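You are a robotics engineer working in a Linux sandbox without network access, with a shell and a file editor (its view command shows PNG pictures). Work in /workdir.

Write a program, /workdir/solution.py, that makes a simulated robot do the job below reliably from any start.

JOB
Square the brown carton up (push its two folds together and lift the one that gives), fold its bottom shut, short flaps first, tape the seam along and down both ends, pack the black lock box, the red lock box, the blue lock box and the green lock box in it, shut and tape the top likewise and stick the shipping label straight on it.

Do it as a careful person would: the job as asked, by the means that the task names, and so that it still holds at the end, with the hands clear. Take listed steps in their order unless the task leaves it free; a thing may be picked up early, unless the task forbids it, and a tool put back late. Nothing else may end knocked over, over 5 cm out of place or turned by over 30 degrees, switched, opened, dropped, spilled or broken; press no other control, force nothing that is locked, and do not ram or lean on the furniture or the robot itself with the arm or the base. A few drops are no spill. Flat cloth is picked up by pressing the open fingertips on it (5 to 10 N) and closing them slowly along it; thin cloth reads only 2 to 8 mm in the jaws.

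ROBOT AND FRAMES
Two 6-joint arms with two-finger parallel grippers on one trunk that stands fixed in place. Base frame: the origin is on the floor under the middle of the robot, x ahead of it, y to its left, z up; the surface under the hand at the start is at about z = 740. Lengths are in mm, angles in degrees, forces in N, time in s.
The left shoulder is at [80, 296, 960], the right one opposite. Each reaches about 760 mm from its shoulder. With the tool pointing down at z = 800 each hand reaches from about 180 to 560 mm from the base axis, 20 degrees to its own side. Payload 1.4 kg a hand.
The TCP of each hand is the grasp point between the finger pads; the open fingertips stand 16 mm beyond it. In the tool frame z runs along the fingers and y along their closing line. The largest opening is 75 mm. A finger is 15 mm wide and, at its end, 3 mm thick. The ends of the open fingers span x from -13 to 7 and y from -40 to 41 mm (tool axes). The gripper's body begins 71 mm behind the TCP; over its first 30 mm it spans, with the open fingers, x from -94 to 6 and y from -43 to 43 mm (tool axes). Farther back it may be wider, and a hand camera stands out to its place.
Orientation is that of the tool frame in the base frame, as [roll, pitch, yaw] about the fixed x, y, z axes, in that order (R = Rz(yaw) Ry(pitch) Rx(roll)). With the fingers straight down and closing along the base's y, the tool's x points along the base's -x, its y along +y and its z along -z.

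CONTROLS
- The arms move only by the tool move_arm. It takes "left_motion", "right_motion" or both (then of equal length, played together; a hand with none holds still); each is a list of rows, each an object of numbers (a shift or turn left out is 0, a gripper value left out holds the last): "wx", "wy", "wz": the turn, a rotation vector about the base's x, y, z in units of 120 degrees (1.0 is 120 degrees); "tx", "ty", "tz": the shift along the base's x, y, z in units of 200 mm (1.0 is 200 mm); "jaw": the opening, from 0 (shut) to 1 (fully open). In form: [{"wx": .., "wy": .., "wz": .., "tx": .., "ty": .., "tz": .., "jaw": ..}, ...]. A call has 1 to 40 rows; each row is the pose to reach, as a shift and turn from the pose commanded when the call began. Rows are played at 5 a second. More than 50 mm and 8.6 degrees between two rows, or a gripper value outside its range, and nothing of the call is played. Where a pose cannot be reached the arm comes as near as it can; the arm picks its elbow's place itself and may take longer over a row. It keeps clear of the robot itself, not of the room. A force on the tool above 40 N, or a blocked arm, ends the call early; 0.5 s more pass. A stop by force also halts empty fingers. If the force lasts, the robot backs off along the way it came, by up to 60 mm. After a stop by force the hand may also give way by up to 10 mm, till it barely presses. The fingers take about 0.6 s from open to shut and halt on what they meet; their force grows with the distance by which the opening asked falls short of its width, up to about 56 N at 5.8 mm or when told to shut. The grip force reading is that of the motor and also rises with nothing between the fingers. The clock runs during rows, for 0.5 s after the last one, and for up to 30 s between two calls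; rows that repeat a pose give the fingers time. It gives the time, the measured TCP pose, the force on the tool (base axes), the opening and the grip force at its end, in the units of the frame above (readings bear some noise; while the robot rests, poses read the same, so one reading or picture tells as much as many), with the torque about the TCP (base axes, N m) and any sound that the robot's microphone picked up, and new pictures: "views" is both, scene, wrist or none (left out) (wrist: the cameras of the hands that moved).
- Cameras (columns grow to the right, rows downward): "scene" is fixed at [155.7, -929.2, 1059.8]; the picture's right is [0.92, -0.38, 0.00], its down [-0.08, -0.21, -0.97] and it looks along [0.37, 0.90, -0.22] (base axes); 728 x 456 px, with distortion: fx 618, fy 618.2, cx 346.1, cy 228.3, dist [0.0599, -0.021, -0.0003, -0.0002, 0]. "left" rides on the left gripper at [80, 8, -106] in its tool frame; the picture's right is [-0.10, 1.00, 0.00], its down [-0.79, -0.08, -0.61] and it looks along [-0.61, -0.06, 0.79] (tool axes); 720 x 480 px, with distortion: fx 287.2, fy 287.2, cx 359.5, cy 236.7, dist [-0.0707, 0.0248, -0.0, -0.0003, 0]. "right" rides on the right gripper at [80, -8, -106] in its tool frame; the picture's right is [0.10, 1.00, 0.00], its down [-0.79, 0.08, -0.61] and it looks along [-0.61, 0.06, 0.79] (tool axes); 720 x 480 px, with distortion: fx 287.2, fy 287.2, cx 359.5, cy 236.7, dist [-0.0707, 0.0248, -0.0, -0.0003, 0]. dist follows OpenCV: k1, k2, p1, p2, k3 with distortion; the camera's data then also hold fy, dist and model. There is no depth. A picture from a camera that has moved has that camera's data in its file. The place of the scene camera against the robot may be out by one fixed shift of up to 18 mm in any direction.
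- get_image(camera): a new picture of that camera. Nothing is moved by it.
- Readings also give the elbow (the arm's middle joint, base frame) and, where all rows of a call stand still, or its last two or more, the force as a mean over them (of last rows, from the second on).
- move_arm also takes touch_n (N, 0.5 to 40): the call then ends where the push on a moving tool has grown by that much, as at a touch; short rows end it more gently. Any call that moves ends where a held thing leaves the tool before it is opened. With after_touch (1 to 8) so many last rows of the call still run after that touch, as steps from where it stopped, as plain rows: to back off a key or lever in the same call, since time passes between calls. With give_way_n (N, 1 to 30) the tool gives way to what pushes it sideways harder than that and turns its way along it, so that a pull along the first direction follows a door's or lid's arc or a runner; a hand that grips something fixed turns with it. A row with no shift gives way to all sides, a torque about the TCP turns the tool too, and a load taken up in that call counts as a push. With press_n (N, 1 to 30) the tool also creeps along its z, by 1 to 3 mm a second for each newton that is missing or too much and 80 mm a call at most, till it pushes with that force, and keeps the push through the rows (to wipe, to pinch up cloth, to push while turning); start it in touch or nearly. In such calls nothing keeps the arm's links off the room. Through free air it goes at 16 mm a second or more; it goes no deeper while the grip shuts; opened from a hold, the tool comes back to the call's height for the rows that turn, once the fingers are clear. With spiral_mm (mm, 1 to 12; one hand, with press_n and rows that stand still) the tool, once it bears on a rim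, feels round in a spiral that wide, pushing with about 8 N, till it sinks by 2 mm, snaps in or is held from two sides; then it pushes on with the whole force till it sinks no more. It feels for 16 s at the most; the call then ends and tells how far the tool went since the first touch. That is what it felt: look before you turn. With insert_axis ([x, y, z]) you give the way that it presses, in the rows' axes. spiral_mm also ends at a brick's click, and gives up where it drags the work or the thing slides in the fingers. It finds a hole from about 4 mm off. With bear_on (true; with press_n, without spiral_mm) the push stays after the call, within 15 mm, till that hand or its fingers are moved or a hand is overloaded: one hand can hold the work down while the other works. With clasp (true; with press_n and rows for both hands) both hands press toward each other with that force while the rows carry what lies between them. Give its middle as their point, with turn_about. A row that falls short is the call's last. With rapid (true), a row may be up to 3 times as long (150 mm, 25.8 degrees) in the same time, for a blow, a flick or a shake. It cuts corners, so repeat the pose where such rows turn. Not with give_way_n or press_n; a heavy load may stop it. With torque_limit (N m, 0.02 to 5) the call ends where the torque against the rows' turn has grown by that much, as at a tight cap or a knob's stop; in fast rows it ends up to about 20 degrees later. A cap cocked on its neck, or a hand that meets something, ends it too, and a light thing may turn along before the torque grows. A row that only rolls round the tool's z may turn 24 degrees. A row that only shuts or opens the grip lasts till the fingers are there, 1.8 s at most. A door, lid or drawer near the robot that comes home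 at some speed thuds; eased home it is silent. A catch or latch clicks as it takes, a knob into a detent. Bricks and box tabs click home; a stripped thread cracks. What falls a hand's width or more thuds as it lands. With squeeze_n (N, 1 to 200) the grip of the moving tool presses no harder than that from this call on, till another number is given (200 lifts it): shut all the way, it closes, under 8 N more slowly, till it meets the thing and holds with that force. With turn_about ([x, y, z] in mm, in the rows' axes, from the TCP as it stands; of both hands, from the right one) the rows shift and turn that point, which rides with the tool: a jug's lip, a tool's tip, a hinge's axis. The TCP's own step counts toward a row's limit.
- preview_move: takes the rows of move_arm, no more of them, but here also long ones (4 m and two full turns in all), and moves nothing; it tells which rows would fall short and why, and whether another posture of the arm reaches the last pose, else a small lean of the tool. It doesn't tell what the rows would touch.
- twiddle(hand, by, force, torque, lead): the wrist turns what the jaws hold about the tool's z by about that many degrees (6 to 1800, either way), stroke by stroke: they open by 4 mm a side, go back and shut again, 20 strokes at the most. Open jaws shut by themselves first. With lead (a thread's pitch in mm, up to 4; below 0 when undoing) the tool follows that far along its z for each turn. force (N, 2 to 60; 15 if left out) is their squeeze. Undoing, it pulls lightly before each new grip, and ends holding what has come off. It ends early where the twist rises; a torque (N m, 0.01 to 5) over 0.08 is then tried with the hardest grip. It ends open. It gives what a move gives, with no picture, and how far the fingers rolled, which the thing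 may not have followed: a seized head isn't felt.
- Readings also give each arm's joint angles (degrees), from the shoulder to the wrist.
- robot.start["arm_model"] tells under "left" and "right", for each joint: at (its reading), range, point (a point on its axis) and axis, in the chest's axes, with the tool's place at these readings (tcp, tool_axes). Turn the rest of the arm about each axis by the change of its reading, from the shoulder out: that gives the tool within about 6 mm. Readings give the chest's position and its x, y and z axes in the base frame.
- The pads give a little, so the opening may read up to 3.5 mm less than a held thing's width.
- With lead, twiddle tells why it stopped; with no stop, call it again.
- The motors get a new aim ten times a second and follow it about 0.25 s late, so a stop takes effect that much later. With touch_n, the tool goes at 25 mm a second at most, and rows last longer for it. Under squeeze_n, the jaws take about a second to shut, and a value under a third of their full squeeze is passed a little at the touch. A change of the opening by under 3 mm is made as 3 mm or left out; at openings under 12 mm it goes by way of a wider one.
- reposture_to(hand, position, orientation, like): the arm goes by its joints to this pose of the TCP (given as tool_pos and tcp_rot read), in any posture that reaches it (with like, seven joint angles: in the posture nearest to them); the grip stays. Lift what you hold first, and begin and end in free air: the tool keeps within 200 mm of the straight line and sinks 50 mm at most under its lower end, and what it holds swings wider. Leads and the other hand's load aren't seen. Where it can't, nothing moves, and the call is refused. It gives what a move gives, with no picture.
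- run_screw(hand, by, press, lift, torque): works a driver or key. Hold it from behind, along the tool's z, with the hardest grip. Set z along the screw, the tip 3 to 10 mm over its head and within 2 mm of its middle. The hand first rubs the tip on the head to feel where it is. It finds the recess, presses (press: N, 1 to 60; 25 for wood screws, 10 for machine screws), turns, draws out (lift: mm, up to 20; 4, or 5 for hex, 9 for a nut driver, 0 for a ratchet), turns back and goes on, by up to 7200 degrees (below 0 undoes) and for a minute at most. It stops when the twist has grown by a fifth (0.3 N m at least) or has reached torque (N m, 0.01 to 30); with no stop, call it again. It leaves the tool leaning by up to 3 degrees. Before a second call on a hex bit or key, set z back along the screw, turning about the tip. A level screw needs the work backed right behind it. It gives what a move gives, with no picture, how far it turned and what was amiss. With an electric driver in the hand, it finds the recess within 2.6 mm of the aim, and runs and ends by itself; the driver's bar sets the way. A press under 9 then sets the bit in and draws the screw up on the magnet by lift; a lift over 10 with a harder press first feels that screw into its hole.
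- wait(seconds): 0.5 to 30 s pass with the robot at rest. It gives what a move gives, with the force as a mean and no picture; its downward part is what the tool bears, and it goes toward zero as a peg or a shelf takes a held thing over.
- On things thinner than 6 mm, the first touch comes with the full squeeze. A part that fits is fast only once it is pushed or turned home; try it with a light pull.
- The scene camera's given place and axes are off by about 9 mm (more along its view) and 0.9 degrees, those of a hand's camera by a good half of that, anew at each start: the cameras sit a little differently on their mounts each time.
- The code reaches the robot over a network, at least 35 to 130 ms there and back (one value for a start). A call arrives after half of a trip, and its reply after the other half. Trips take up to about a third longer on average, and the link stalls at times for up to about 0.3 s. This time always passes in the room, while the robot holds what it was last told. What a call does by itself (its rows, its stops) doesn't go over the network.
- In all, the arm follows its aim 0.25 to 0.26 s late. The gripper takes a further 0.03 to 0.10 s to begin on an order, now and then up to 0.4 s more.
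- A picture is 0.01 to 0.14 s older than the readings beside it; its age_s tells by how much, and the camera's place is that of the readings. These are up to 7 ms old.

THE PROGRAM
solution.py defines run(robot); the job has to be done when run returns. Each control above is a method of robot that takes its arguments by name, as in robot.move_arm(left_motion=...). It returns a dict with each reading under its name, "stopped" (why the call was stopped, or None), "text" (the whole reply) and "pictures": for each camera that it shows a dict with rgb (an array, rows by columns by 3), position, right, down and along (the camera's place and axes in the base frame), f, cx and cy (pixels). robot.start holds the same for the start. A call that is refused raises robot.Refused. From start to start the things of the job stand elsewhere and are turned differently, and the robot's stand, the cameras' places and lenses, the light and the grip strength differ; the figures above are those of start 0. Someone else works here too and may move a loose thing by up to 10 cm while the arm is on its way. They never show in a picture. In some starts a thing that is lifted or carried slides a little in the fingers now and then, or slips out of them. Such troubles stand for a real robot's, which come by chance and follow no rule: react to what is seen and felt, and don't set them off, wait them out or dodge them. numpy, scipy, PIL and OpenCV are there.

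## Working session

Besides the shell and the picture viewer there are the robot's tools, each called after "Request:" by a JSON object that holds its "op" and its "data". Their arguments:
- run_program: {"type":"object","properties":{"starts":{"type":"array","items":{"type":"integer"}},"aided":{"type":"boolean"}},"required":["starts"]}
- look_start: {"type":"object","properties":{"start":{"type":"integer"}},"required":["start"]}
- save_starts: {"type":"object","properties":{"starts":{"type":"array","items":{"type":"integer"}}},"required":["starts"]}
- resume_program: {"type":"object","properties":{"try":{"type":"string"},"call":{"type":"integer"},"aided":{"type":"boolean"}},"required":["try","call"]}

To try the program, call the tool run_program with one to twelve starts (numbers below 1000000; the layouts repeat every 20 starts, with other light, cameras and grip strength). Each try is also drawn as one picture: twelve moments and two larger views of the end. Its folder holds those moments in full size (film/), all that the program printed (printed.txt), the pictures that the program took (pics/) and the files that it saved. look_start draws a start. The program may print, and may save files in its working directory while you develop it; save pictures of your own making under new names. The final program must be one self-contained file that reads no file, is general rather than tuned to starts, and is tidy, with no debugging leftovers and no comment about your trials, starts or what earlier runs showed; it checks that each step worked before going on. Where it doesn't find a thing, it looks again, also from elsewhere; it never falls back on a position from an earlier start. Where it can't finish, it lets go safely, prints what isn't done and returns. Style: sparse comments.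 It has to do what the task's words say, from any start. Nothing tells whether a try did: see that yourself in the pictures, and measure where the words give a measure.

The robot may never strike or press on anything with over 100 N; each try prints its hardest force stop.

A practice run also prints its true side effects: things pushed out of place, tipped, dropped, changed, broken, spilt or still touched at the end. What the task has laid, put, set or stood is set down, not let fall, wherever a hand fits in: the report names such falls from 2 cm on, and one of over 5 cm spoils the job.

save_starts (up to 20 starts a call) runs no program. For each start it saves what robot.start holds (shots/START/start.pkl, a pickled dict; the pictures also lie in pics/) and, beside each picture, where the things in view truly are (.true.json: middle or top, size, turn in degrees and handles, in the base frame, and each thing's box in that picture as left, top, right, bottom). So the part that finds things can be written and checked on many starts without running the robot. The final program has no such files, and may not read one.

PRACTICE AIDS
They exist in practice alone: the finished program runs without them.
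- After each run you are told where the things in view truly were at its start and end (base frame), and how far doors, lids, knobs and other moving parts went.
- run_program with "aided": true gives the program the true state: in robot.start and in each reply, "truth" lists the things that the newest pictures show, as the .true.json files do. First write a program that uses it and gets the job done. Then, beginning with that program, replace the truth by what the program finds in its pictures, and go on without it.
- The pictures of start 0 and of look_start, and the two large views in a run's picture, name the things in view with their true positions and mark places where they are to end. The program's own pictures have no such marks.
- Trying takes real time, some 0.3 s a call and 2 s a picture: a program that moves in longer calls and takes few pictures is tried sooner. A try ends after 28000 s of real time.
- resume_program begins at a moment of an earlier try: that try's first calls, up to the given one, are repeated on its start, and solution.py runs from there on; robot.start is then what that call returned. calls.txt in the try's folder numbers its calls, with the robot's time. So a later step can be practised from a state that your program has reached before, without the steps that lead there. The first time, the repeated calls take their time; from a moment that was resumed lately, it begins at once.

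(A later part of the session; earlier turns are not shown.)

```bash
cd /workdir/dev; cat job.py
```

```text
FLAT_OUTLINE = [-122, -261, 0], [122, 110, 36]
TIP_CORNERS = np.array([[x, y, 16.] for x in (-7, 6.5) for y in (-3, 3)])


class Job(Boxes):
    def on_wall(self, angle, x, R):
        """The fingertips under the fold that rises, in the flat carton's frame."""
        angle = np.asarray(angle, float)
        c, s = np.cos(np.radians(angle)), np.sin(np.radians(angle))
        r, out = np.interp(angle, [0, 45, 90, 110], [154.5, 149, 142, 138]), np.interp(angle, [0, 6, 45, 90], [1, 6, 7, 6])
        p = np.stack([0 * c, -109.5 - r * c - out * s, 4 + r * s - out * c], -1)
        return tip_at(p + x * X, turn(X, np.interp(angle, [20, 90], [0, 10])) @ R)

    def plan_square(self, C):
        """A way for the left fingertips in between the layers and a place for the right ones, in the carton's frame."""
        tilt, side, roll, y = combinations([28, 36, 45], np.arange(-50, 31, 10), [90, -90], [10, 40, 70, 95])
        way = np.array([[-136, 0, 80], [-136, 0, 0], [-114, 0, 0], [-112, 0, 3]]) + y[:, None, None] * Y
        pins = tip_at(way, facing(0, tilt, side, roll)[:, None])
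        borne = np.flatnonzero(self.on_table(apply(C, way[:, -1])) > 8)
        bonus = 4 * (roll > 0) - tilt / 10 - np.abs(side + 15) / 8 - np.abs(y - 40) / 30
        left = self.ranked('left', C @ pins[borne], ('carton', 'table'), 0, bonus[borne], count=40)
        tilt, side, yaw, x = combinations([-10, 0, 10, 20, 30, 40], [3, 10], [-30, -15, 0, 15, 30], [-30, -15, 0, 15, 30])
        R = facing(yaw, tilt, side)
        arcs = self.on_wall([0, 0, 10, 30, 60, 90, 115, 135], x[:, None, None], R[:, None])
        arcs[:, :2, :3, 3] += [[0, -6, 90], [0, -6, 0]]
        right = self.ranked('right', C @ arcs, ('carton', 'table'), 0, -np.abs(yaw) / 6 - np.abs(tilt - 10) / 12 - np.abs(x + 15) / 20, count=40)
        score, i, j = self.pair({'left': C @ pins[borne][:, [0] + [3] * 7], 'right': C @ arcs}, {'left': left, 'right': right})
        print('square', placing(C), left[:1], right[:1], score)  # dev
        return (pins[borne[i]], x[j], R[j]) if score > 18 and self.plan_stand(carton_pose(*placing(C) - [6, 0, 0])) else None

    def flat_place(self):
        """A place to which the flat carton can be drawn and where, with few boxes moved, there is room to square it up."""
        C, blocks, fixed = self.flat, self.blocks, ('carton', 'platform', *COLOURS)
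        moves = np.transpose(combinations(np.arange(-100, 221, 20), np.arange(-100, 181, 20), np.arange(-60, 61, 10)))
        goals, lagging = (pose(apply(C, -75 * Y) + moves * [1, 1, 0], turn(Z, moves[:, 2] * share) @ C[:3, :3]) @ pose(75 * Y) for share in (1, .3))
        room, off = self.room_for(goals, *FLAT_OUTLINE, fixed), np.array([placing(G) for G in goals]) - FLAT_PLACE
        crowd = sum(self.box_gap(inv(goals) @ B, [block(pose(), *FLAT_OUTLINE)]) < 20 for B in self.boxes.values())
        cost = norm(moves * [1, 1, 2], axis=1) / 2 + norm(off * [1, .7, 2.5], axis=1) + 5 * np.maximum(np.abs(off[:, 2]) - 12, 0) + 40 * crowd
        usable = np.flatnonzero((room > 8) & (goals[:, 0, 3] > 448) & (self.on_table(apply(goals, [-122, 40, 0])) > 20))
        least, t = min(self.room_for(C, *FLAT_OUTLINE, fixed) - 2, 8), np.linspace(0, 1, 8)
        free = (goals[i] for i in usable[np.argsort((cost - 3 * np.minimum(room, 25))[usable])[:400]]
                if self.room_for(np.r_[blend(C, goals[i], t), blend(C, lagging[i], t)], *FLAT_OUTLINE, fixed).min() > least)
        self.blocks = {name: b for name, b in blocks.items() if name not in COLOURS}
        G = next((G for G, attempt in zip(free, range(10)) if self.plan_square(G) and self.plan_square(shifted(G, -12 * X))), None)
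        self.blocks = blocks
        return G

    def slide_flat(self):
        """Moves the boxes that are in the way, then the flat carton to a better place."""
        G = self.flat_place()
        if G is None:
            raise Failed('no room to square the carton up')
        way = [block(F, [-135, -275, 0], [130, 120, 36]) for F in blend(self.flat, G, [.3, .65, 1])]
        for colour in sorted(COLOURS, key=lambda c: self.box_gap(self.boxes[c], way)):
            if self.box_gap(self.boxes[colour], way) < 5 or not self.plan_square(G):
                self.move_box(colour, self.free_places(colour, [*way, block(G, [-190, -270, 0], [140, 150, 36])]))
        self.find_flat()
        if not near(self.flat, G, 8, 4):
            self.drag_flat(G)
            self.put_flat(G)
            self.find_flat()

    def drag_flat(self, G):
        """Spread fingertips, pressed on the flat carton, draw it to G."""
        C = self.flat
        azimuth, tilt, x, y = combinations(np.arange(-120, 121, 20), np.arange(-20, 61, 10), [-25, 0, 25], [-110, -75, -40])
        holds = inv(C) @ tip_at(apply(C, np.c_[x, y, 0 * x + 8]), facing(azimuth, tilt))
        ways = shifted(blend(C, G, [0, 0, .5, 1, 1]) @ holds[:, None], np.outer([50, 0, 0, 0, 50], Z))
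        ease = -np.abs(tilt) / 5 - np.hypot(x, y + 75) / 15
        self.park(*HANDS)
        found = [(score, h, i) for h in HANDS for score, i in self.ranked(h, ways, ('carton', 'table'), 70, ease, False, 8, 20)]
        if not found:
            raise Failed('the flat carton is out of reach')
        score, h, i = max(found)
        print('drag', placing(C), placing(G), h, score, azimuth[i], tilt[i], x[i], y[i])  # dev
        way, along = ways[i], unit(ways[i, 3, :3, 3] - ways[i, 1, :3, 3] + 1e-6)
        self.travel(**{h: way[0]}, jaw={h: 70})
        self.go(**{h: shifted(way[1], 3 * Z)}, speed=60)
        self.go(**{h: way[1]}, rows=4, push={h: -8 * Z})
        self.stay(h, push={h: 2 * along - 8 * Z})
        self.go(**{h: way[2:4]}, speed=40, spin=15, hold=1)
        for pull in (3.5, 5, 6.5, 8):
            if 4 < self.arms[h].lag @ along < 45:
                self.go(**{h: way[3]}, rows=3, push={h: pull * along - 8 * Z}, hold=1)
        self.stay(h, push={h: 0 * Z})
        self.go(**{h: way[4]})

    def skim(self, h, T, force, height):
        """Feels for the table at T, then holds the fingertips this far above it. Gives by how much the table seems higher than it is."""
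        self.go(**{h: shifted(T, [[0, 0, 40], [0, 0, 5]])}, speed=55)
        self.go(**{h: T}, rows=4, push={h: -force * Z})
        table = np.clip(self.arms[h].tip[2] - TABLE, -2, 5)
        self.go(**{h: shifted(T, (table + height + 4) * Z)}, rows=3, push={h: 0 * Z})
        self.go(**{h: shifted(T, (table + height) * Z)}, hold=1)
        print('skim', h, round(table, 1), self.arms[h].tip[2] - TABLE)  # dev
        return table

    def pin_down(self, pin, height):
        """The left fingertips slide in over the lower layer and press. Gives how high they then rest."""
        table = self.skim('left', pin[1], 12, height)
        self.go(left=shifted(pin[2], (table + height) * Z), speed=25)
        self.go(left=pin[3], rows=4, push={'left': -12 * Z})
        print('pin', height, round(table, 1), round(self.left.tip[2] - TABLE - table, 1), apply(inv(self.flat), self.left.tip))  # dev
        return self.left.tip[2] - TABLE - table

    def raise_walls(self, x, R, toward):
        """Lifts the far fold, over the upright until the walls stay square. False where they do not follow."""
        C, shape, squared = self.flat, carton_shape(True, FLAP), False
        at = lambda *angles: C @ self.on_wall(angles, x, R)
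        start = shifted(at(0)[0], -6 * C[:3, 1] - 3 * Z)
        edge = shifted(at(0), (self.skim('right', start, 6, 2) - 1) * Z)
        self.go(right=edge, speed=10, push={'right': 4 * unit((toward - start[:3, 3]) * [1, 1, 0])})
        self.go(right=at(6, 12, 20, 30), speed=35)
        self.go(right=at(40, 50, 60), speed=60, push={'right': C[:3, 1]})
        self.state()  # dev
        for hold in (55, 90, 120):
            self.go(right=at(*np.linspace(60, 138, 8)[1:]), speed=110, hold=hold, push={'right': -Z})
            self.go(left=self.left.goal, right=at(*np.linspace(138, 60, 8)[1:]), speed=70, hold=2, push={'right': 0 * Z}, views='wrist')
            views = self.seen()
            fits = [shape.fit(views, [*placing(C @ pose(WIDE / 2 * np.sin(np.radians(s)) * Y)), s, 0, 0, 0, 0]) for s in range(-28, 21, 8)]
            p, share, length = max(fits, key=lambda f: f[1] * f[2])
            print('walls', p, share, length, self.wall_angle())  # dev
            squared = share > .55 and length > 600
            if not squared or p[3] > -2:
                break
        if squared:
            self.shear = p[3]
            self.put_carton(carton_pose(*p[:3]))
        return squared

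    def square(self):
        """Holds the lower layer down and lifts the fold that gives; once more where the walls sink back."""
        height = 4.5
        for attempt in range(14):
            flat = self.carton is None
            if not flat:
                self.find_carton()
                self.flat = place(self.carton_place) @ pose(-WIDE / 2 * np.sin(np.radians(self.shear)) * Y)
                print('shear', self.shear)  # dev
                if self.shear > -4 - attempt / 2:
                    return
            plan, find = self.plan_square(self.flat), self.find_flat if flat else self.find_carton
            if plan is None and not flat:
                return
            if plan is None or flat and abs(placing(self.flat)[2]) > 21 + 4 * attempt + 15 * self.doubt:
                self.slide_flat()
                continue
            pin, x, R = plan
            self.make_room([block(self.flat, [-130, -115, 0], [155, 115, 36])])
            if not self.arrive({'left': self.flat @ pin[0], 'right': self.flat @ shifted(self.on_wall(0, x, R), [0, -6, 90])}, find, jaw={h: 0 for h in HANDS}):
                continue
            pin = self.flat @ pin
            rise = self.pin_down(pin, height)
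            squared = 1.3 < rise < 5.2 and self.raise_walls(x, R, pin[3, :3, 3])
            self.go(left=shifted(pin[3], -70 * pin[3, :3, 2]), right=self.above('right', 40), push={'left': 0 * Z})
            height += .9 * (rise < 1.3) - .8 * (rise > 5.2)
            if not squared:
                find()
        raise Failed('the carton cannot be squared up')

    def on_flap(self, side, angles, along, R, r=62.):
        """Tool poses with the shut fingertips on the outside of a flap."""
        F = self.carton @ flap_pose(side, np.asarray(angles, float))
        return tip_at(apply(F, np.stack(np.broadcast_arrays(6., along, r), -1)), R, [-1.5, 0, 12])

    def plan_stand(self, K, below=FLAP, sag=4.):
        """The carton's way from lying to standing at the work place, the hand for it and that hand's way."""
        goal, t = carton_pose(*placing(self.work), TALL / 2 + below), np.linspace(0, 1, 9)[1:]
        start = bearing(K[:3, 1]) - 90
        y, swing, roll, off = combinations([-50, -25, 0, 25, 50], [-55, -45, -30, -15, 0, 15, 30, 45, 55], [90, -90], [0, -10, -20])
        path = pose(blend(K, goal, t)[:, :3, 3], turn(Z, start + np.interp(t, [.2, 1], [0, wrap(bearing(goal[:3, 0]) - start, 180)])) @ turn(Y, 90 * t - 90))
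        path = shifted(path, (TABLE + np.interp(t, [.3, .6], [0, 15]) - apply(path[:, None], outline(below))[..., 2].min(-1))[:, None] * Z)
        end = pose(goal[:3, 3], path[-1:, :3, :3])
        grips = pose(y[:, None] * Y + 54 * Z, turn(X, swing) @ DOWN @ turn(Z, roll))
        first = K @ pose(flap_pose(0, 0)[:3, 3]) @ pose(54 * Z, turn(-Y, off)) @ pose(-54 * Z) @ grips
        carried = np.r_[path, end, end] @ flap_pose(0, np.r_[np.interp(t, [0, .4], [-12, -sag]), -sag, 0]) @ grips[:, None]
        ways = np.concatenate([(first @ pose(-55 * Z))[:, None], first[:, None], carried, carried[:, -1:] @ pose(-45 * Z)], 1)
        flaps, found = [b for name, b in carton_blocks(K, (0, 0, 0, 0), below).items() if 'flap' in name], []
        for h in HANDS:
            free = np.flatnonzero(np.min([block_gap(*self.arms[h].balls(first, 30), *b) for b in flaps], 0) > 2)
            bonus = (off / 4 - np.abs(y) / 20 - np.abs(swing) / 20)[free]
            found += [(score, h, free[i]) for score, i in self.ranked(h, ways[free], ('carton', *COLOURS), 20, bonus, count=40)]
        score, h, i = max(found, default=(-99, None, 0))
        self.info = round(score, 1), y[i], swing[i], roll[i], off[i]  # dev
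        return (path, h, ways[i]) if score > -3 else None

    def stand_up(self):
        """Takes the lying carton by its upper long flap, lets it swing under the hand and stands it at the work place."""
        plan = self.plan_stand(self.carton, self.below)
        if plan is None:
            if not self.shift_carton(self.work @ pose(36 * X)):
                raise Failed('no hold to stand the carton up by')
            return
        path, h, way = plan
        print('stand', h, self.info)  # dev
        self.make_room([block(K, *outline(self.below)[[0, -1]]) for K in path])
        self.park(self.other(h).hand)
        if not self.arrive({h: way[0]}, self.find_carton, jaw={h: 36}):
            return
        self.go(**{h: way[1]}, speed=60)
        self.stay(h, jaw={h: 0}, hold=4, squeeze_n=25)
        if 1 < self.arms[h].width < 6:
            self.put_carton(carton_pose(*placing(self.work), TALL / 2 + self.below), below=self.below)
            self.go(**{h: way[2:-3]}, speed=100, spin=30, hold=3)
            self.go(**{h: way[-3]}, speed=30)
            self.go(**{h: way[-2]}, spin=20, hold=2)
            self.state(self.arms[h].width)  # dev
            if self.arms[h].width < 1:
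                raise Failed('the carton has left the fingers')
        self.stay(h, jaw={h: 36}, hold=3)
        self.go(**{h: self.arms[h].goal @ pose(-45 * Z)}, speed=80)
        self.find_carton()

    def clasp(self, path, legs, goal, below, force=11.):
        """Takes the carton's end walls between two fingertips at the first of these frames and carries it through the others. False where out of reach."""
        azimuth, tilt, roll = combinations(np.arange(-60, 61, 15), np.arange(30, 80, 7), np.arange(0, 360, 15))
        ways, ranks, points = {}, {}, {}
        for h, s in SIDE.items():
            R = facing(azimuth - 90 * s, tilt, 0, roll)
            depth = s * R[:, 1] @ TIP_CORNERS.T
            points[h], depth = TIP_CORNERS[depth.argmin(1)], np.sort(depth, 1)
            holds = tip_at(s * LONG / 2 * Y, R, points[h])
            aside = shifted(holds, 25 * s * Y)
            ways[h] = np.concatenate([path @ holds[:, None], path[[0, -1]] @ aside[:, None]], 1)
            body = hand_balls(h, 0)
            off = s * apply(holds[:, None], body[:, :3])[..., 1] - body[:, 3] - LONG / 2
            free = np.flatnonzero((off > .1 * (16 - body[:, 2]) - 4).all(1))
            bonus = 6 * np.minimum(depth[:, 1] - depth[:, 0], 1.5) - np.abs(azimuth) / 20 - np.maximum(tilt - 58, 0)
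            ranks[h] = [(score, free[i]) for score, i in self.ranked(h, ways[h][free], ('carton', *self.packed), 0, bonus[free], count=40)]
        score, *chosen = self.pair(ways, ranks)
        if chosen[0] is None:
            return False
        print('lay', score, [(azimuth[i], tilt[i], roll[i]) for i in chosen], [r[0] for r in ranks.values()])  # dev
        at = lambda k: {h: ways[h][i, k] for h, i in zip(HANDS, chosen)}
        inward = lambda k, n: {h: -n * s * path[k, :3, 1] for h, s in SIDE.items()}
        if not self.arrive(at(-2), self.find_carton, jaw={h: 0 for h in HANDS}):
            return True
        for h, i in zip(HANDS, chosen):
            self.arms[h].point = points[h][i]
        self.go(**at(0), speed=25)
        for leg, hold in (([0], 1), *legs):
            self.go(**at(leg), speed=28, spin=12, rows=8, push=inward(leg[-1], force), hold=hold)
            self.state(self.count, self.left.lag, self.right.lag)  # dev
            if abs(norm(self.left.tip - self.right.tip) - LONG) > 18:
                raise Failed('the carton has left the fingertips')
        self.go(**at(len(path) - 1), rows=6, push=inward(-1, 0))
        self.go(**at(-1), speed=50)
        self.left.point = self.right.point = TIP
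        self.put_carton(goal, OPEN if below != self.below else self.flaps.values(), below)
        self.find_carton()
        return True

    def shift_carton(self, F):
        """Slides the carton over the table to a place, between both hands or, where they do not reach, with a push toward it."""
        height = max(self.carton[2, 3], TABLE + 70)
        start = place(self.carton_place)
        moved = lambda G, K=self.carton: G @ inv(start) @ K
        self.make_room([self.zone])
        if self.clasp(shifted(blend(start, F, [0, .5, 1]), (height - TABLE) * Z), [([1, 2], 2)], moved(F), self.below):
            return True
        half, top = np.array([WIDE, LONG, 0]) / 2, self.below + TALL + FLAP * (not self.shut)
        body = np.transpose(combinations(np.linspace(-58, 58, 6), np.linspace(-93, 93, 9), np.linspace(18, top - 16, 8), [21]))
        touches = np.array([[*(heading(a) + s * heading(a + 90)) * half + max(self.below + 15, 50) * Z, *heading(a)] for a in SIDES for s in (-.75, 0, .75)])
        worth = lambda G: -np.dot(apart(G, F), [.3, 1.2])
        plan = not self.lying and self.plan_nudge('carton', start, 0 * Z, body, touches, [25, 45, 70], worth, worth(start) + 3)
        if plan:
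            self.park(*HANDS)
            self.nudge(plan, lambda G: self.put_carton(moved(G), self.flaps.values(), self.below), self.find_carton)
        return bool(plan)

    def lay_down(self, pivot=-40.):
        """Lifts the standing carton off its middle, so that it swings over, and lays it down with its open end near."""
        goal = carton_pose(*placing(self.work @ pose(36 * X)))
        path = blend(self.carton @ pose(pivot * X), goal @ pose(-pivot * X, turn(Y, 90)), [0, .3, .4, 1, 1])
        path[1:-1, 2, 3] = TABLE + np.array([156, 178, 134])
        self.make_room([self.zone])
        if not (self.clasp(path, [([1, 2], 8), ([3, 4], 0)], goal, 2) or self.shift_carton(self.work)):
            raise Failed('no hold to turn the carton by')

    def set_up(self):
        """Brings the carton to stand at the work place, with the end that is to be worked on up."""
        for attempt in range(8):
            if self.lying:
                self.stand_up()
            elif self.taped and self.below == FLAP:
                self.lay_down()
            elif near(place(self.carton_place), self.work, 45, 10) or not self.shift_carton(self.work):
                return
        raise Failed('the carton does not stand in its place')
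```

```bash
cd /workdir/dev; cat fold.py label.py main.py
```

```text
SHORT_STEPS = np.array([-22, -22, 0, 20, 35, 50, 70, 90, 105, 118])
LONG_STEPS = np.array([-15, -15, 0, 15, 30, 44, 58, 74, 90])
PINCH_STEPS = np.array([0, 15, 27, 38, 45, 52])
HOLD_STEPS, HOLD_WIDTH = np.array([10, 10, 28, 45, 60, 75, 90]), 40
SPREAD = 70
FOOT = np.array([-52, 0, -16.5])
SHORT_FLAPS = ('carton inside', 'carton flap 090', 'carton flap 270')


class FoldJob(GunJob):
    def set_flaps(self, *flaps):
        self.put_carton(self.carton, flaps, self.below)

    def flap_ways(self, side, angles, along, both=False):
        """Ways of pushing a flap through these angles with the shut fingertips, or both spread along it, and how good each is."""
        inward, sideways, roll, change = combinations(np.arange(-40, 41, 10), [0] if both else np.arange(-45, 46, 15),
                                                      np.arange(0, 360, 180 if both else 30), [0, .5])
        lean = 1 - change[:, None] * np.clip(angles / angles[-1], 0, 1)
        R = turn(Y, inward[:, None] * lean) @ turn(X, sideways[:, None] * lean) @ (DOWN @ turn(Z, roll))[:, None]
        ways = self.on_flap(side, angles, along, self.carton[:3, :3] @ turn(Z, side) @ R)
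        ways[:, 0, 2, 3] += 45
        self.info = np.c_[inward, sideways, roll, change]  # dev
        return ways, -np.abs(inward - 25 + angles[2]) / 6 - np.abs(sideways) / 15

    def foot_ways(self, side):
        """Ways of pressing both short flaps down with the long edge of the fingers, leaving room for one long flap."""
        lean, way_round, skew, x = combinations(np.arange(-40, 41, 10), [90, -90], [-20, -10, 0, 10, 20], [-10, -20, -30])
        R = turn(Y, lean) @ turn(Z, way_round + skew) @ DOWN @ turn(Y, 34)
        feet = self.carton @ pose(R=turn(Z, side)) @ tip_at(x[:, None] * X + (TALL / 2 - 8) * Z, R, FOOT)
        return shifted(feet[:, None], np.array([95, 45, 0, 0, 0, 0, 30, 95])[:, None] * Z), -np.abs(lean) / 10 - np.abs(skew) / 10

    def pinch_ways(self, side):
        """Ways of taking a flap by a corner, turning it inward and letting it go."""
        end, y, swing, roll = combinations([1, -1], [70, 80, 90, 98], np.arange(30, 81, 10), [90, -90])
        grips = pose(np.c_[0 * y, end * y, 0 * y + 56], turn(X, -end * swing) @ DOWN @ turn(Z, roll))
        ways = self.carton @ flap_pose(side, np.maximum(np.r_[0, PINCH_STEPS, PINCH_STEPS[2]], min(self.flaps[side], 45))) @ grips[:, None]
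        ways[:, [0, -1]] = ways[:, [0, -1]] @ pose(-65 * Z)
        self.pinfo = np.c_[end, y, swing, roll]  # dev
        return ways, -np.abs(y - 80) / 10

    def hold_ways(self, side):
        """Ways of pressing the last flap down and holding both, a finger on either side of the seam."""
        tilt, way_round, y = combinations(np.arange(20, 61, 5), [90, -90], [40, 50, 60, 70, 80])
        R = self.carton[:3, :3] @ turn(-X, tilt) @ turn(Z, way_round) @ DOWN
        tips = apply(self.carton @ flap_pose(side, HOLD_STEPS), [3.5, 0, 55]) - (HOLD_WIDTH / 2 + 1.5) * self.carton[:3, :3] @ heading(side)
        tips[0, 2] += 45
        self.hinfo = np.c_[tilt, way_round, y]  # dev
        return tip_at(tips + y[:, None, None] * self.carton[:3, 1], R[:, None], [0, 0, 15]), -np.abs(tilt - 45) / 10 - y / 3

    def bear(self, side, angle, force):
        return -force * (self.carton @ flap_pose(side, angle))[:3, 0]

    def plan_short(self):
        ways, ranks = {}, {}
        for h, side in zip(HANDS, (90, 270)):
            ways[h], bonus = self.flap_ways(side, SHORT_STEPS, 0, h == 'left')
            ranks[h] = self.ranked(h, ways[h], SHORT_FLAPS, SPREAD * (h == 'left'), bonus, count=60)
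        score, i, j = self.pair(ways, ranks, (SPREAD, 0))
        if i is None:
            raise Failed('no room to fold the short flaps')
        print('short', score)  # dev
        return {'left': ways['left'][i], 'right': ways['right'][j]}

    def fold_short(self):
        """Both short flaps are pushed over at once, so that the forces cancel; spread fingers keep the walls square."""
        for attempt in range(4):
            self.set_up()
            ways = self.plan_short()
            at = lambda k: {h: ways[h][k] for h in HANDS}
            if self.arrive(at(0), self.find_carton, jaw={'left': SPREAD, 'right': 0}):
                break
        else:
            raise Failed('the carton does not stay in its place')
        self.go(**at(1), speed=80)
        self.go(**at(2), speed=40)
        for k, force in enumerate((4.5, 4.5, 4.5, 3.5, 2.5, 2.5, 2.5), 3):
            push = {h: self.bear(side, SHORT_STEPS[k], force) for h, side in zip(HANDS, (90, 270))}
            self.go(**at(k), speed=45, push=push, hold=1 + 15 * (k == len(SHORT_STEPS) - 1))
            self.state(self.count, SHORT_STEPS[k], self.left.exerted(), self.right.exerted())  # dev
        self.go(**at([8, 7, 6]), speed=70, push={h: 0 * Z for h in HANDS})
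        self.go(**{h: self.above(h, 60) for h in HANDS})
        self.set_flaps(0, 70, 0, 70)
        self.find_carton()

    def plan_long(self):
        """The long flap that goes first, the left hand's way with it, and the right hand's way onto the short flaps."""
        options, flaps = [], dict(self.flaps)
        for side in [side for side in (0, 180) if flaps[180 - side] < flaps[side] + 18]:
            (ways, bonus), (feet, ease) = self.pinch_ways(side), self.foot_ways(side)
            swept = [block(self.carton @ flap_pose(180 - side, a), [-2, -LONG / 2, 0], [2, LONG / 2, FLAP]) for a in range(10, 91, 10)]
            gap = np.min([block_gap(*self.left.balls(ways[:, 5], 4), *b) for b in swept], 0)
            ways, bonus = ways[gap > 3], (bonus + np.minimum(gap, 12) - 12)[gap > 3]
            self.pinfo = np.c_[self.pinfo, gap][gap > 3]  # dev
            self.set_flaps(-5, 98, -5, 98)
            ranks = {'left': self.ranked('left', ways, ('carton inside', f'carton flap {side:03}'), 4, bonus, most=6, count=80)}
            self.set_flaps(*np.roll([42, 90, -10, 90], side // 90))
            ranks['right'] = self.ranked('right', feet, SHORT_FLAPS, 0, ease, most=8, count=40)
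            self.set_flaps(*flaps.values())
            score, i, j = self.pair({'right': feet, 'left': ways[:, [0, 1, 1, 2, 3, 4, 4, 4]]}, ranks)
            if i is not None:
                options.append((score, side, ways[i], feet[j]))
                print('   pinch', side, round(score, 1), self.pinfo[i], [round(s, 1) for s, k in ranks['left'] if k == i])  # dev
        if not options:
            raise Failed('no room to fold the long flaps')
        print('long', [o[:2] for o in options])  # dev
        return max(options, key=lambda o: o[0])[1:]

    def fold_long(self):
        """The right hand keeps the short flaps down while the left turns a long one over them; then the last one follows."""
        for attempt in range(4):
            self.set_up()
            side, pinch, foot = self.plan_long()
            if self.arrive({'left': pinch[0], 'right': foot[0]}, self.find_carton, jaw={'right': 0, 'left': 30}):
                break
        else:
            raise Failed('the carton does not stay in its place')
        self.right.point = FOOT
        self.go(left=pinch[1], right=foot[1], speed=60)
        self.go(left=pinch[1], right=foot[2], speed=40, push={'right': -4 * Z}, jaw={'left': 0}, squeeze_n=40, hold=2)
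        self.state(self.count, 'foot', self.right.exerted(), self.left.width)  # dev
        crease = inv(self.left.now) @ self.carton @ flap_pose(side, 0)
        crease[1, 3] = 0
        self.go(left=pinch[2:5], spin=20, push={'left': -3 * Z}, hold=1)
        if not 1 < self.left.width < 6:
            raise Failed('the first long flap is not in the fingers')
        self.go(right=foot[-1], speed=80, push={'right': 0 * Z})
        self.right.point = TIP
        self.go(left=pinch[5], spin=20, hold=1)
        self.state(self.count, 'turned')  # dev
        self.set_flaps(*np.roll([45, 88, 0, 88], side // 90))
        self.follow_pinch(side, crease)
        way, hold = self.plan_last(side)
        self.push_last(side, way, pinch, crease)
        if not self.taped:
            self.draw_square(180 - side)
        self.go(left=pinch[4:2:-1], spin=25, push={'left': 0 * Z})
        self.stay('left', jaw={'left': 26}, hold=2)
        self.go(left=pinch[7], speed=60)
        self.state(self.count, 'let go')  # dev
        self.set_flaps(*np.roll([28, 90, 90, 90], side // 90))
        self.hold_shut(side, self.carton @ hold)
        self.go(right=self.above('right', 60), push={'right': 0 * Z})
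        self.state(self.count, 'held', self.left.exerted())  # dev

    def plan_last(self, side):
        """In the carton's frame: the right fingertips' way on the flap opposite, and the left ones' way to hold both down."""
        other = 180 - side
        ways, bonus = zip(*[self.flap_ways(other, LONG_STEPS, y * (1 - other / 90)) for y in (-5, -20, -35)])
        ways, bonus = np.concatenate(ways), np.concatenate([b - 2 * k for k, b in enumerate(bonus)])
        ranks = {'right': self.ranked('right', ways, SHORT_FLAPS + (f'carton flap {other:03}', f'carton wall {other}'), 0, bonus, False, 8, 120)}
        holds, bonus = self.hold_ways(side)
        ranks['left'] = self.ranked('left', holds, 'carton', HOLD_WIDTH, bonus)
        score, i, j = self.pair({'left': holds, 'right': ways[:, [-1] * len(HOLD_STEPS)]}, ranks, (HOLD_WIDTH, 0))
        if i is None:
            raise Failed('no room to fold the last flap')
        print('last', score, self.hinfo[i], self.info[j % len(self.info)], j // len(self.info))  # dev
        return inv(self.carton) @ ways[j], inv(self.carton) @ holds[i]

    def follow_pinch(self, side, crease):
        """Takes the carton's place from the crease of the flap in the left fingers."""
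        C = self.left.now @ crease
        K = place([*C[:2, 3], bearing(C[:3, 1]) - 90 - side], self.carton[2, 3]) @ pose(-WIDE / 2 * heading(side))
        self.put_carton(K, self.flaps.values(), self.below)

    def push_last(self, side, way, pinch, crease):
        """The fingertips stay a little ahead of the flap. Where it lags they press harder, and the first flap is rocked to free it."""
        last, force, k, stuck = 180 - side, 7., 3, 0
        self.travel(right=self.carton @ way[0])
        self.go(right=self.carton @ way[1], speed=80)
        self.go(right=self.carton @ way[2], speed=40)
        for step in range(16):
            push = self.bear(last, LONG_STEPS[k], force)
            self.go(left=pinch[(5, 5, 4, 6, 6, 4)[stuck % 6]], right=self.carton @ way[k], speed=45, spin=20,
                    push={'right': push, 'left': -push * [1, 1, 0] - 3 * Z}, hold=1)
            self.follow_pinch(side, crease)
            x, y, z = apply(inv(self.carton @ flap_pose(last, LONG_STEPS[k])), apply(self.right.now, [-1.5, 0, 12]))
            lag = np.degrees(np.arctan2(x - 6, z))
            self.state(self.count, LONG_STEPS[k], 'lag', round(lag), 'r', round(z), round(force, 1), placing(self.carton), self.left.exerted(), self.right.exerted())  # dev
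            force = np.clip(force + lag / 6, 6, 11)
            k, stuck = (k + 1, 0) if lag < 8 else (k, stuck + 1)
            if k == len(way):
                return self.stay('right', push={'right': -10 * Z})
        raise Failed('the last flap does not fold')

    def draw_square(self, side):
        """The fingertips on the last flap draw its wall along until the corners are square."""
        skew = np.radians(np.clip(self.shear + .5, -1.8, 1.8)) * WIDE * (side / 90 - 1)
        along = np.sign(skew) * self.carton[:3, 1]
        before = (self.right.tip - self.left.tip) @ along
        for step in range(6 * (abs(skew) > 1)):
            self.go(right=shifted(self.right.goal, 4 * along), rows=2, hold=1)
            self.state(self.count, 'draw', round(skew, 1), round((self.right.tip - self.left.tip) @ along - before, 1))  # dev
            if (self.right.tip - self.left.tip) @ along - before > abs(skew):
                break

    def hold_shut(self, side, way):
        self.travel(left=way[0], jaw={'left': HOLD_WIDTH})
        self.go(left=way[1:3], speed=60)
        for k, force in enumerate((3.5, 6, 6.5), 3):
            self.go(left=way[k], speed=45, push={'left': self.bear(side, HOLD_STEPS[k], force)})
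            self.state(self.count, self.left.exerted())  # dev
        self.go(left=way[-1], speed=30, push={'left': -15 * Z}, hold=2)

    def press_shut(self):
        """Presses both long flaps down where they have been folded before."""
        width = np.clip(WIDE + 30 - 2 * FLAP * np.sin(np.radians(min(self.flaps[0], self.flaps[180]))), HOLD_WIDTH, 75)
        ways, bonus = self.hold_ways(0)
        ways = shifted(ways[:, -1:], np.array([75, 35, 0])[:, None] * Z)
        found = self.ranked('left', ways, 'carton', width, bonus)
        if not found:
            raise Failed('the carton is out of reach')
        way = ways[found[0][1]]
        self.travel(left=way[0], jaw={'left': width})
        self.go(left=way[1], speed=40, push={'left': -4 * Z})
        self.go(left=way[2], speed=30, push={'left': -15 * Z}, hold=2)

    def fold(self):
        """Ends with the left hand holding the upper end shut."""
        if min(self.flaps[0], self.flaps[180]) > 42:
            self.press_shut()
        else:
            if min(self.flaps[90], self.flaps[270]) < 55 and max(self.flaps[0], self.flaps[180]) < 20:
                self.fold_short()
            self.fold_long()
        self.set_flaps(*SHUT)
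        self.find_carton(hands=('right',))
        if not self.shut:
            raise Failed('the flaps are not down')


LABEL_BAR, LABEL_FREE = -28., 99.
LABEL_BALLS = np.array([[x, y, z, 14] for x in (-26, 0, 26) for y, z in ((12, 0), (38, -3), (62, -8), (85, -15), (70, -35))])


def tab(F, y, z, pitch):
    """The label's held end over the frame F, pointing down by pitch."""
    y, z, pitch = np.broadcast_arrays(y, z, np.asarray(pitch, float))
    return F @ pose(np.stack([0 * y, y, z], -1), turn(-X, pitch))


class LabelJob(PackJob):
    labelled = False

    def find_label(self, views=()):
        F = self.label
        spot = lambda views: LABEL_TOP.spot(views, placing(F), (.8, 200), turns=np.arange(-60, 61, 7.5))
        self.put_label(place(self.find('label', apply(F, 75 * Z), spot, views, ('left',), 260.)))
        return near(F, self.label, 6, 3)

    def label_place(self):
        return self.carton @ pose([-32, 0, TALL / 2 + 2], turn(Z, 180))

    def plan_label(self):
        """The left hand's grip on the label's free end, and its way in and up again."""
        pitch, swing, up = (a[:, None] for a in combinations(np.arange(0, 41, 5), np.arange(-50, 51, 10), [1, -1]))
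        grips = tip_at(0 * Z, turn(Z, swing) @ np.array([axes(Y, y=s * Z) for s in up[:, 0]])[:, None])
        pinch = tab(self.label @ pose(75 * Z), LABEL_BAR, 0, pitch) @ pose((57 - LABEL_FREE - LABEL_BAR) * Y) @ grips
        peel = tab(self.label @ pose(75 * Z), [-37, -22, -7, -7], [11, 44, 76, 125], pitch + (30 - pitch) * [.3, 1, 1, 1]) @ grips
        ways = np.concatenate([shifted(pinch @ pose(-50 * Z), -pitch[..., None] / 4 * Z), shifted(pinch, -pitch[..., None] / 4 * Z), pinch, peel], 1)
        stick = tab(self.label_place(), [-10, -32], [120, 8], 30) @ grips
        ease = np.minimum(self.left.room(stick).min(1), 10) * 2 - pitch[:, 0] / 4 - np.abs(swing[:, 0]) / 8 - 20
        found = self.ranked('left', ways, ('label', 'table', *COLOURS), 40, ease, most=6)
        if not found:
            raise Failed('the label is out of reach')
        i = found[0][1]
        print('label', found[0][0], pitch[i, 0], swing[i, 0], up[i, 0])  # dev
        return grips[i, 0], ways[i]

    def take_label(self):
        """Pinches the end that stands out from the feeder and peels the label off."""
        arm = self.left
        self.park('right')
        self.find_label()
        self.grip, way = self.plan_label()
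        self.travel(left=way[0], jaw={'left': 40})
        self.go(left=way[1], speed=50, hold=1)
        self.go(left=way[2], rows=5, jaw={'left': 0}, hold=4)
        self.go(left=way[3:], speed=30, hold=1, views='wrist')
        self.show_label()  # dev
        arm.hold(self.grip, LABEL_BALLS)
        self.carrying = 'label'
        del self.blocks['label']

    def check_label(self):
        """Looks from above how the label sits in the fingers. False where it sits otherwise than was thought."""
        F = self.left.now @ inv(self.grip)

        def spot(views):
            with self.left.supposing(held=NOTHING):
                views = self.seen()
            slips = [[x, y, 0, 0, 0, yaw] for x in (0, -8, 8) for y in (0, -10) for yaw in (0, -8, 8, -16, 16)]
            seen, share, length = HELD_LABEL.carried(views, F, [6, 6, 2, 4, 1.5, 10], slips)
            print('   in hand label', placing(inv(F) @ seen), round(share, 2), round(length))  # dev
            return place(placing(inv(F) @ seen) * [1, 0, 1], 0) if share > .7 and length > 180 else None

        slip = self.find('label', apply(F, 50 * Y), spot, (), ('right',), 230.)
        self.grip = inv(slip) @ self.grip
        self.left.hold(self.grip, LABEL_BALLS)
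        return near(slip, pose(), 10, 4)

    def plan_dabs(self, G, left):
        """How the right hand stands to press the label down, its fingers spread across it."""
        lean, side, way_round = combinations(np.arange(-10, 51, 10), [-8, -4, 0, 4, 8], [90, -90])
        R = G[:3, :3] @ turn(-X, lean) @ turn(Y, side) @ turn(Z, way_round) @ DOWN
        ways = tip_at(apply(G, [[0, 50, 40], [0, 50, 0], [0, 20, 0], [0, -54, 0], [0, -54, 20]]), R[:, None])
        found = self.ranked('right', ways, 'carton', 60, -np.abs(side) - np.abs(lean - 15) / 10)
        if not found:
            raise Failed('the label cannot be pressed on')
        with self.left.supposing(held=NOTHING):
            score, i = max((score + min(self.arm_gap(left, ways[i, 2], (0, 60)), 15), i) for score, i in found)
        print('dabs', score, lean[i], side[i], way_round[i])  # dev
        return R[i]

    def dab(self, G, R, places, stay=False):
        for y in places:
            T = tip_at(apply(G, y * Y), R)
            self.go(right=shifted(T, 8 * Z), speed=70)
            self.go(right=T, rows=4, push={'right': -7 * Z}, hold=1)
            if not (stay and y == places[-1]):
                self.go(right=shifted(T, 8 * Z), rows=2, push={'right': 0 * Z})

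    def stick_label(self):
        """The label's far end lands first and is pressed on; the left hand slips out, and the rest is pressed on."""
        for attempt in range(4):
            self.travel(left=tab(self.label_place(), -10, 90, 30) @ self.grip, hold=1)
            self.show_label()  # dev
            if self.check_label() & self.find_carton(self.seen(), ('right',)):
                break
        G = self.label_place()
        way = tab(G, [-10, -10, -21, -27, -30, -32], [80, 61, 45, 30, 18, 10], 30) @ self.grip
        R = self.plan_dabs(G, way[-1])
        self.go(left=way[0], speed=50, hold=1)
        self.go(left=way[1:], speed=25, hold=1)
        self.show_label()  # dev
        self.left.held = NOTHING
        self.travel(right=tip_at(apply(G, [0, 50, 40]), R), jaw={'right': 44})
        self.dab(G, R, (50, 35, 20), True)
        self.go(left=shifted(way[-1], 4 * Z), jaw={'left': 10}, hold=3)
        self.go(left=shifted(way[-1], 4 * Z - 45 * G[:3, 1]), speed=25)
        self.left.drop()
        self.carrying, self.labelled = None, True
        self.go(left=self.above('left', 50) @ pose(-40 * Z), right=shifted(self.right.goal, 8 * Z), push={'right': 0 * Z})
        self.dab(G, R, (7, -6, -19, -32, -45))
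        self.go(right=self.above('right', 50))

    def smooth_label(self):
        """Looks where the label lies and presses it on all over."""
        self.park('left')
        G = self.label_place()
        spot = lambda views: STUCK_LABEL.spot(views, placing(G), (.7, 150), 40, np.arange(-15, 16, 5))
        L = place(self.find('label', G[:3, 3], spot, (), ('right',), 230.), G[2, 3])
        print('   stuck', placing(inv(G) @ L), [(round(f[1], 2), round(f[2])) for f in STUCK_LABEL.fits])  # dev
        self.show_label()  # dev
        R = self.plan_dabs(L, self.left.goal)
        self.travel(right=tip_at(apply(L, [0, 50, 40]), R), jaw={'right': 56})
        self.dab(L, R, np.linspace(50, -50, 7))
        self.stay('right', jaw={'right': 14})
        self.dab(L, R, np.linspace(-50, 50, 8))
        self.go(right=self.above('right', 50), views='wrist')
        self.show_label()  # dev
        if not near(G, L, 40, 8):
            print('The label is not straight.')

    def put_label_on(self):
        if not self.labelled:
            if self.carrying is None:
                self.set_up()
                self.take_label()
            self.stick_label()
        self.smooth_label()

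    def put_label_back(self):
        way = tab(self.label @ pose(75 * Z), -42, [70, 3], 15) @ self.grip
        self.travel(left=way[0])
        self.go(left=way[1], speed=30)
        self.release('left', 10)
        self.go(left=way[1] @ pose(-50 * Z), speed=25)


class Packer(LabelJob):
    def back_off(self, h):
        arm, height = self.arms[h], 70
        if arm.load is None:
            arm.point = TIP
            if arm.gripping:
                self.stay(h, jaw={h: arm.width + 24}, hold=2)
        if self.carton is not None and (np.abs(apply(inv(self.carton), arm.tip)[:2]) < [WIDE / 2, LONG / 2]).all():
            height = max(height, self.carton[2, 3] + TALL / 2 + FLAP + 30 - arm.tip[2])
        for goal in (lambda: self.above(h, 15) @ pose(-15 * Z), lambda: self.above(h, height)):
            with suppress(Failed):
                self.go(**{h: goal()}, speed=60)

    def recover(self):
        """Takes the force off, backs both hands away, sets down what they hold and finds what may have moved."""
        thing, lost = self.carrying, False
        h = 'left' if self.left.load else 'right'
        self.stay(*HANDS, push={h: 0 * Z for h in HANDS}, hold=3)
        if thing not in (None, 'label') and self.arms[h].width < 15:
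            F = place(placing(self.arms[h].now @ inv(self.grip)))
            self.put_gun(F @ ON_EDGE[0]) if thing == 'gun' else self.put_box(thing, F)
            self.release(h, 0)
            lost = True
        for hand in HANDS:
            self.back_off(hand)
        if self.carton is not None:
            with suppress(Failed):
                self.inspect_carton()
        if thing == 'gun':
            self.find_gun() if lost else self.lay_gun(self.gun)
        elif thing in COLOURS:
            self.seek_box(thing) if lost else self.set_box(h, self.boxes[thing])
        self.park(*HANDS)

    def seal(self, end):
        """Folds the upper end shut and tapes it; once more where the tape broke."""
        for last in (False, True):
            if self.taped == end:
                self.ready_gun()
                self.find_carton()
                self.set_up()
                self.fold()
                self.fetch_gun()
                self.tape(last)
                self.lay_gun(self.gun)
        self.find_carton()
        print('sealed', self.taped, self.shut)  # dev
        if not self.shut:
            self.taped = end
            raise Failed('the tape does not hold')

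    def turn_over(self):
        self.ready_gun()
        self.set_up()

    def steps(self):
        return (('looking the table over', self.survey), ('making room', self.choose_work_place), ('squaring the carton up', self.square),
                ('standing it on end', self.set_up), ('folding and taping the bottom', partial(self.seal, 0)), ('turning it over', self.turn_over),
                ('packing the boxes', self.pack), ('folding and taping the top', partial(self.seal, 1)), ('labelling', self.put_label_on),
                ('putting the tape gun back', self.return_gun), ('clearing the hands', lambda: self.park(*HANDS)))

    def work_through(self):
        steps, trouble = self.steps(), (Failed, self.robot.Refused)
        for k, (name, step) in enumerate(steps):
            if not self.first <= k < self.last: continue  # dev
            for self.doubt in range(5):
                try:
                    print('STEP', k, name, self.count, self.reply['time'], round(time.process_time()))  # dev
                    step()
                    break
                except trouble as reason:
                    print(f'Trouble with {name}: {reason}')
                    print('TROUBLE at', self.count)  # dev
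                for retry in range(2):
                    with suppress(*trouble):
                        self.recover()
                        break
                    print('RECOVERY failed', self.count)  # dev
            else:
                with suppress(*trouble):
                    if self.carrying == 'label':
                        self.put_label_back()
                    self.park(*HANDS)
                return print('Not done: ' + ', '.join(name for name, step in steps[k:]))
        print('DONE', self.count, self.reply['time'])  # dev
```

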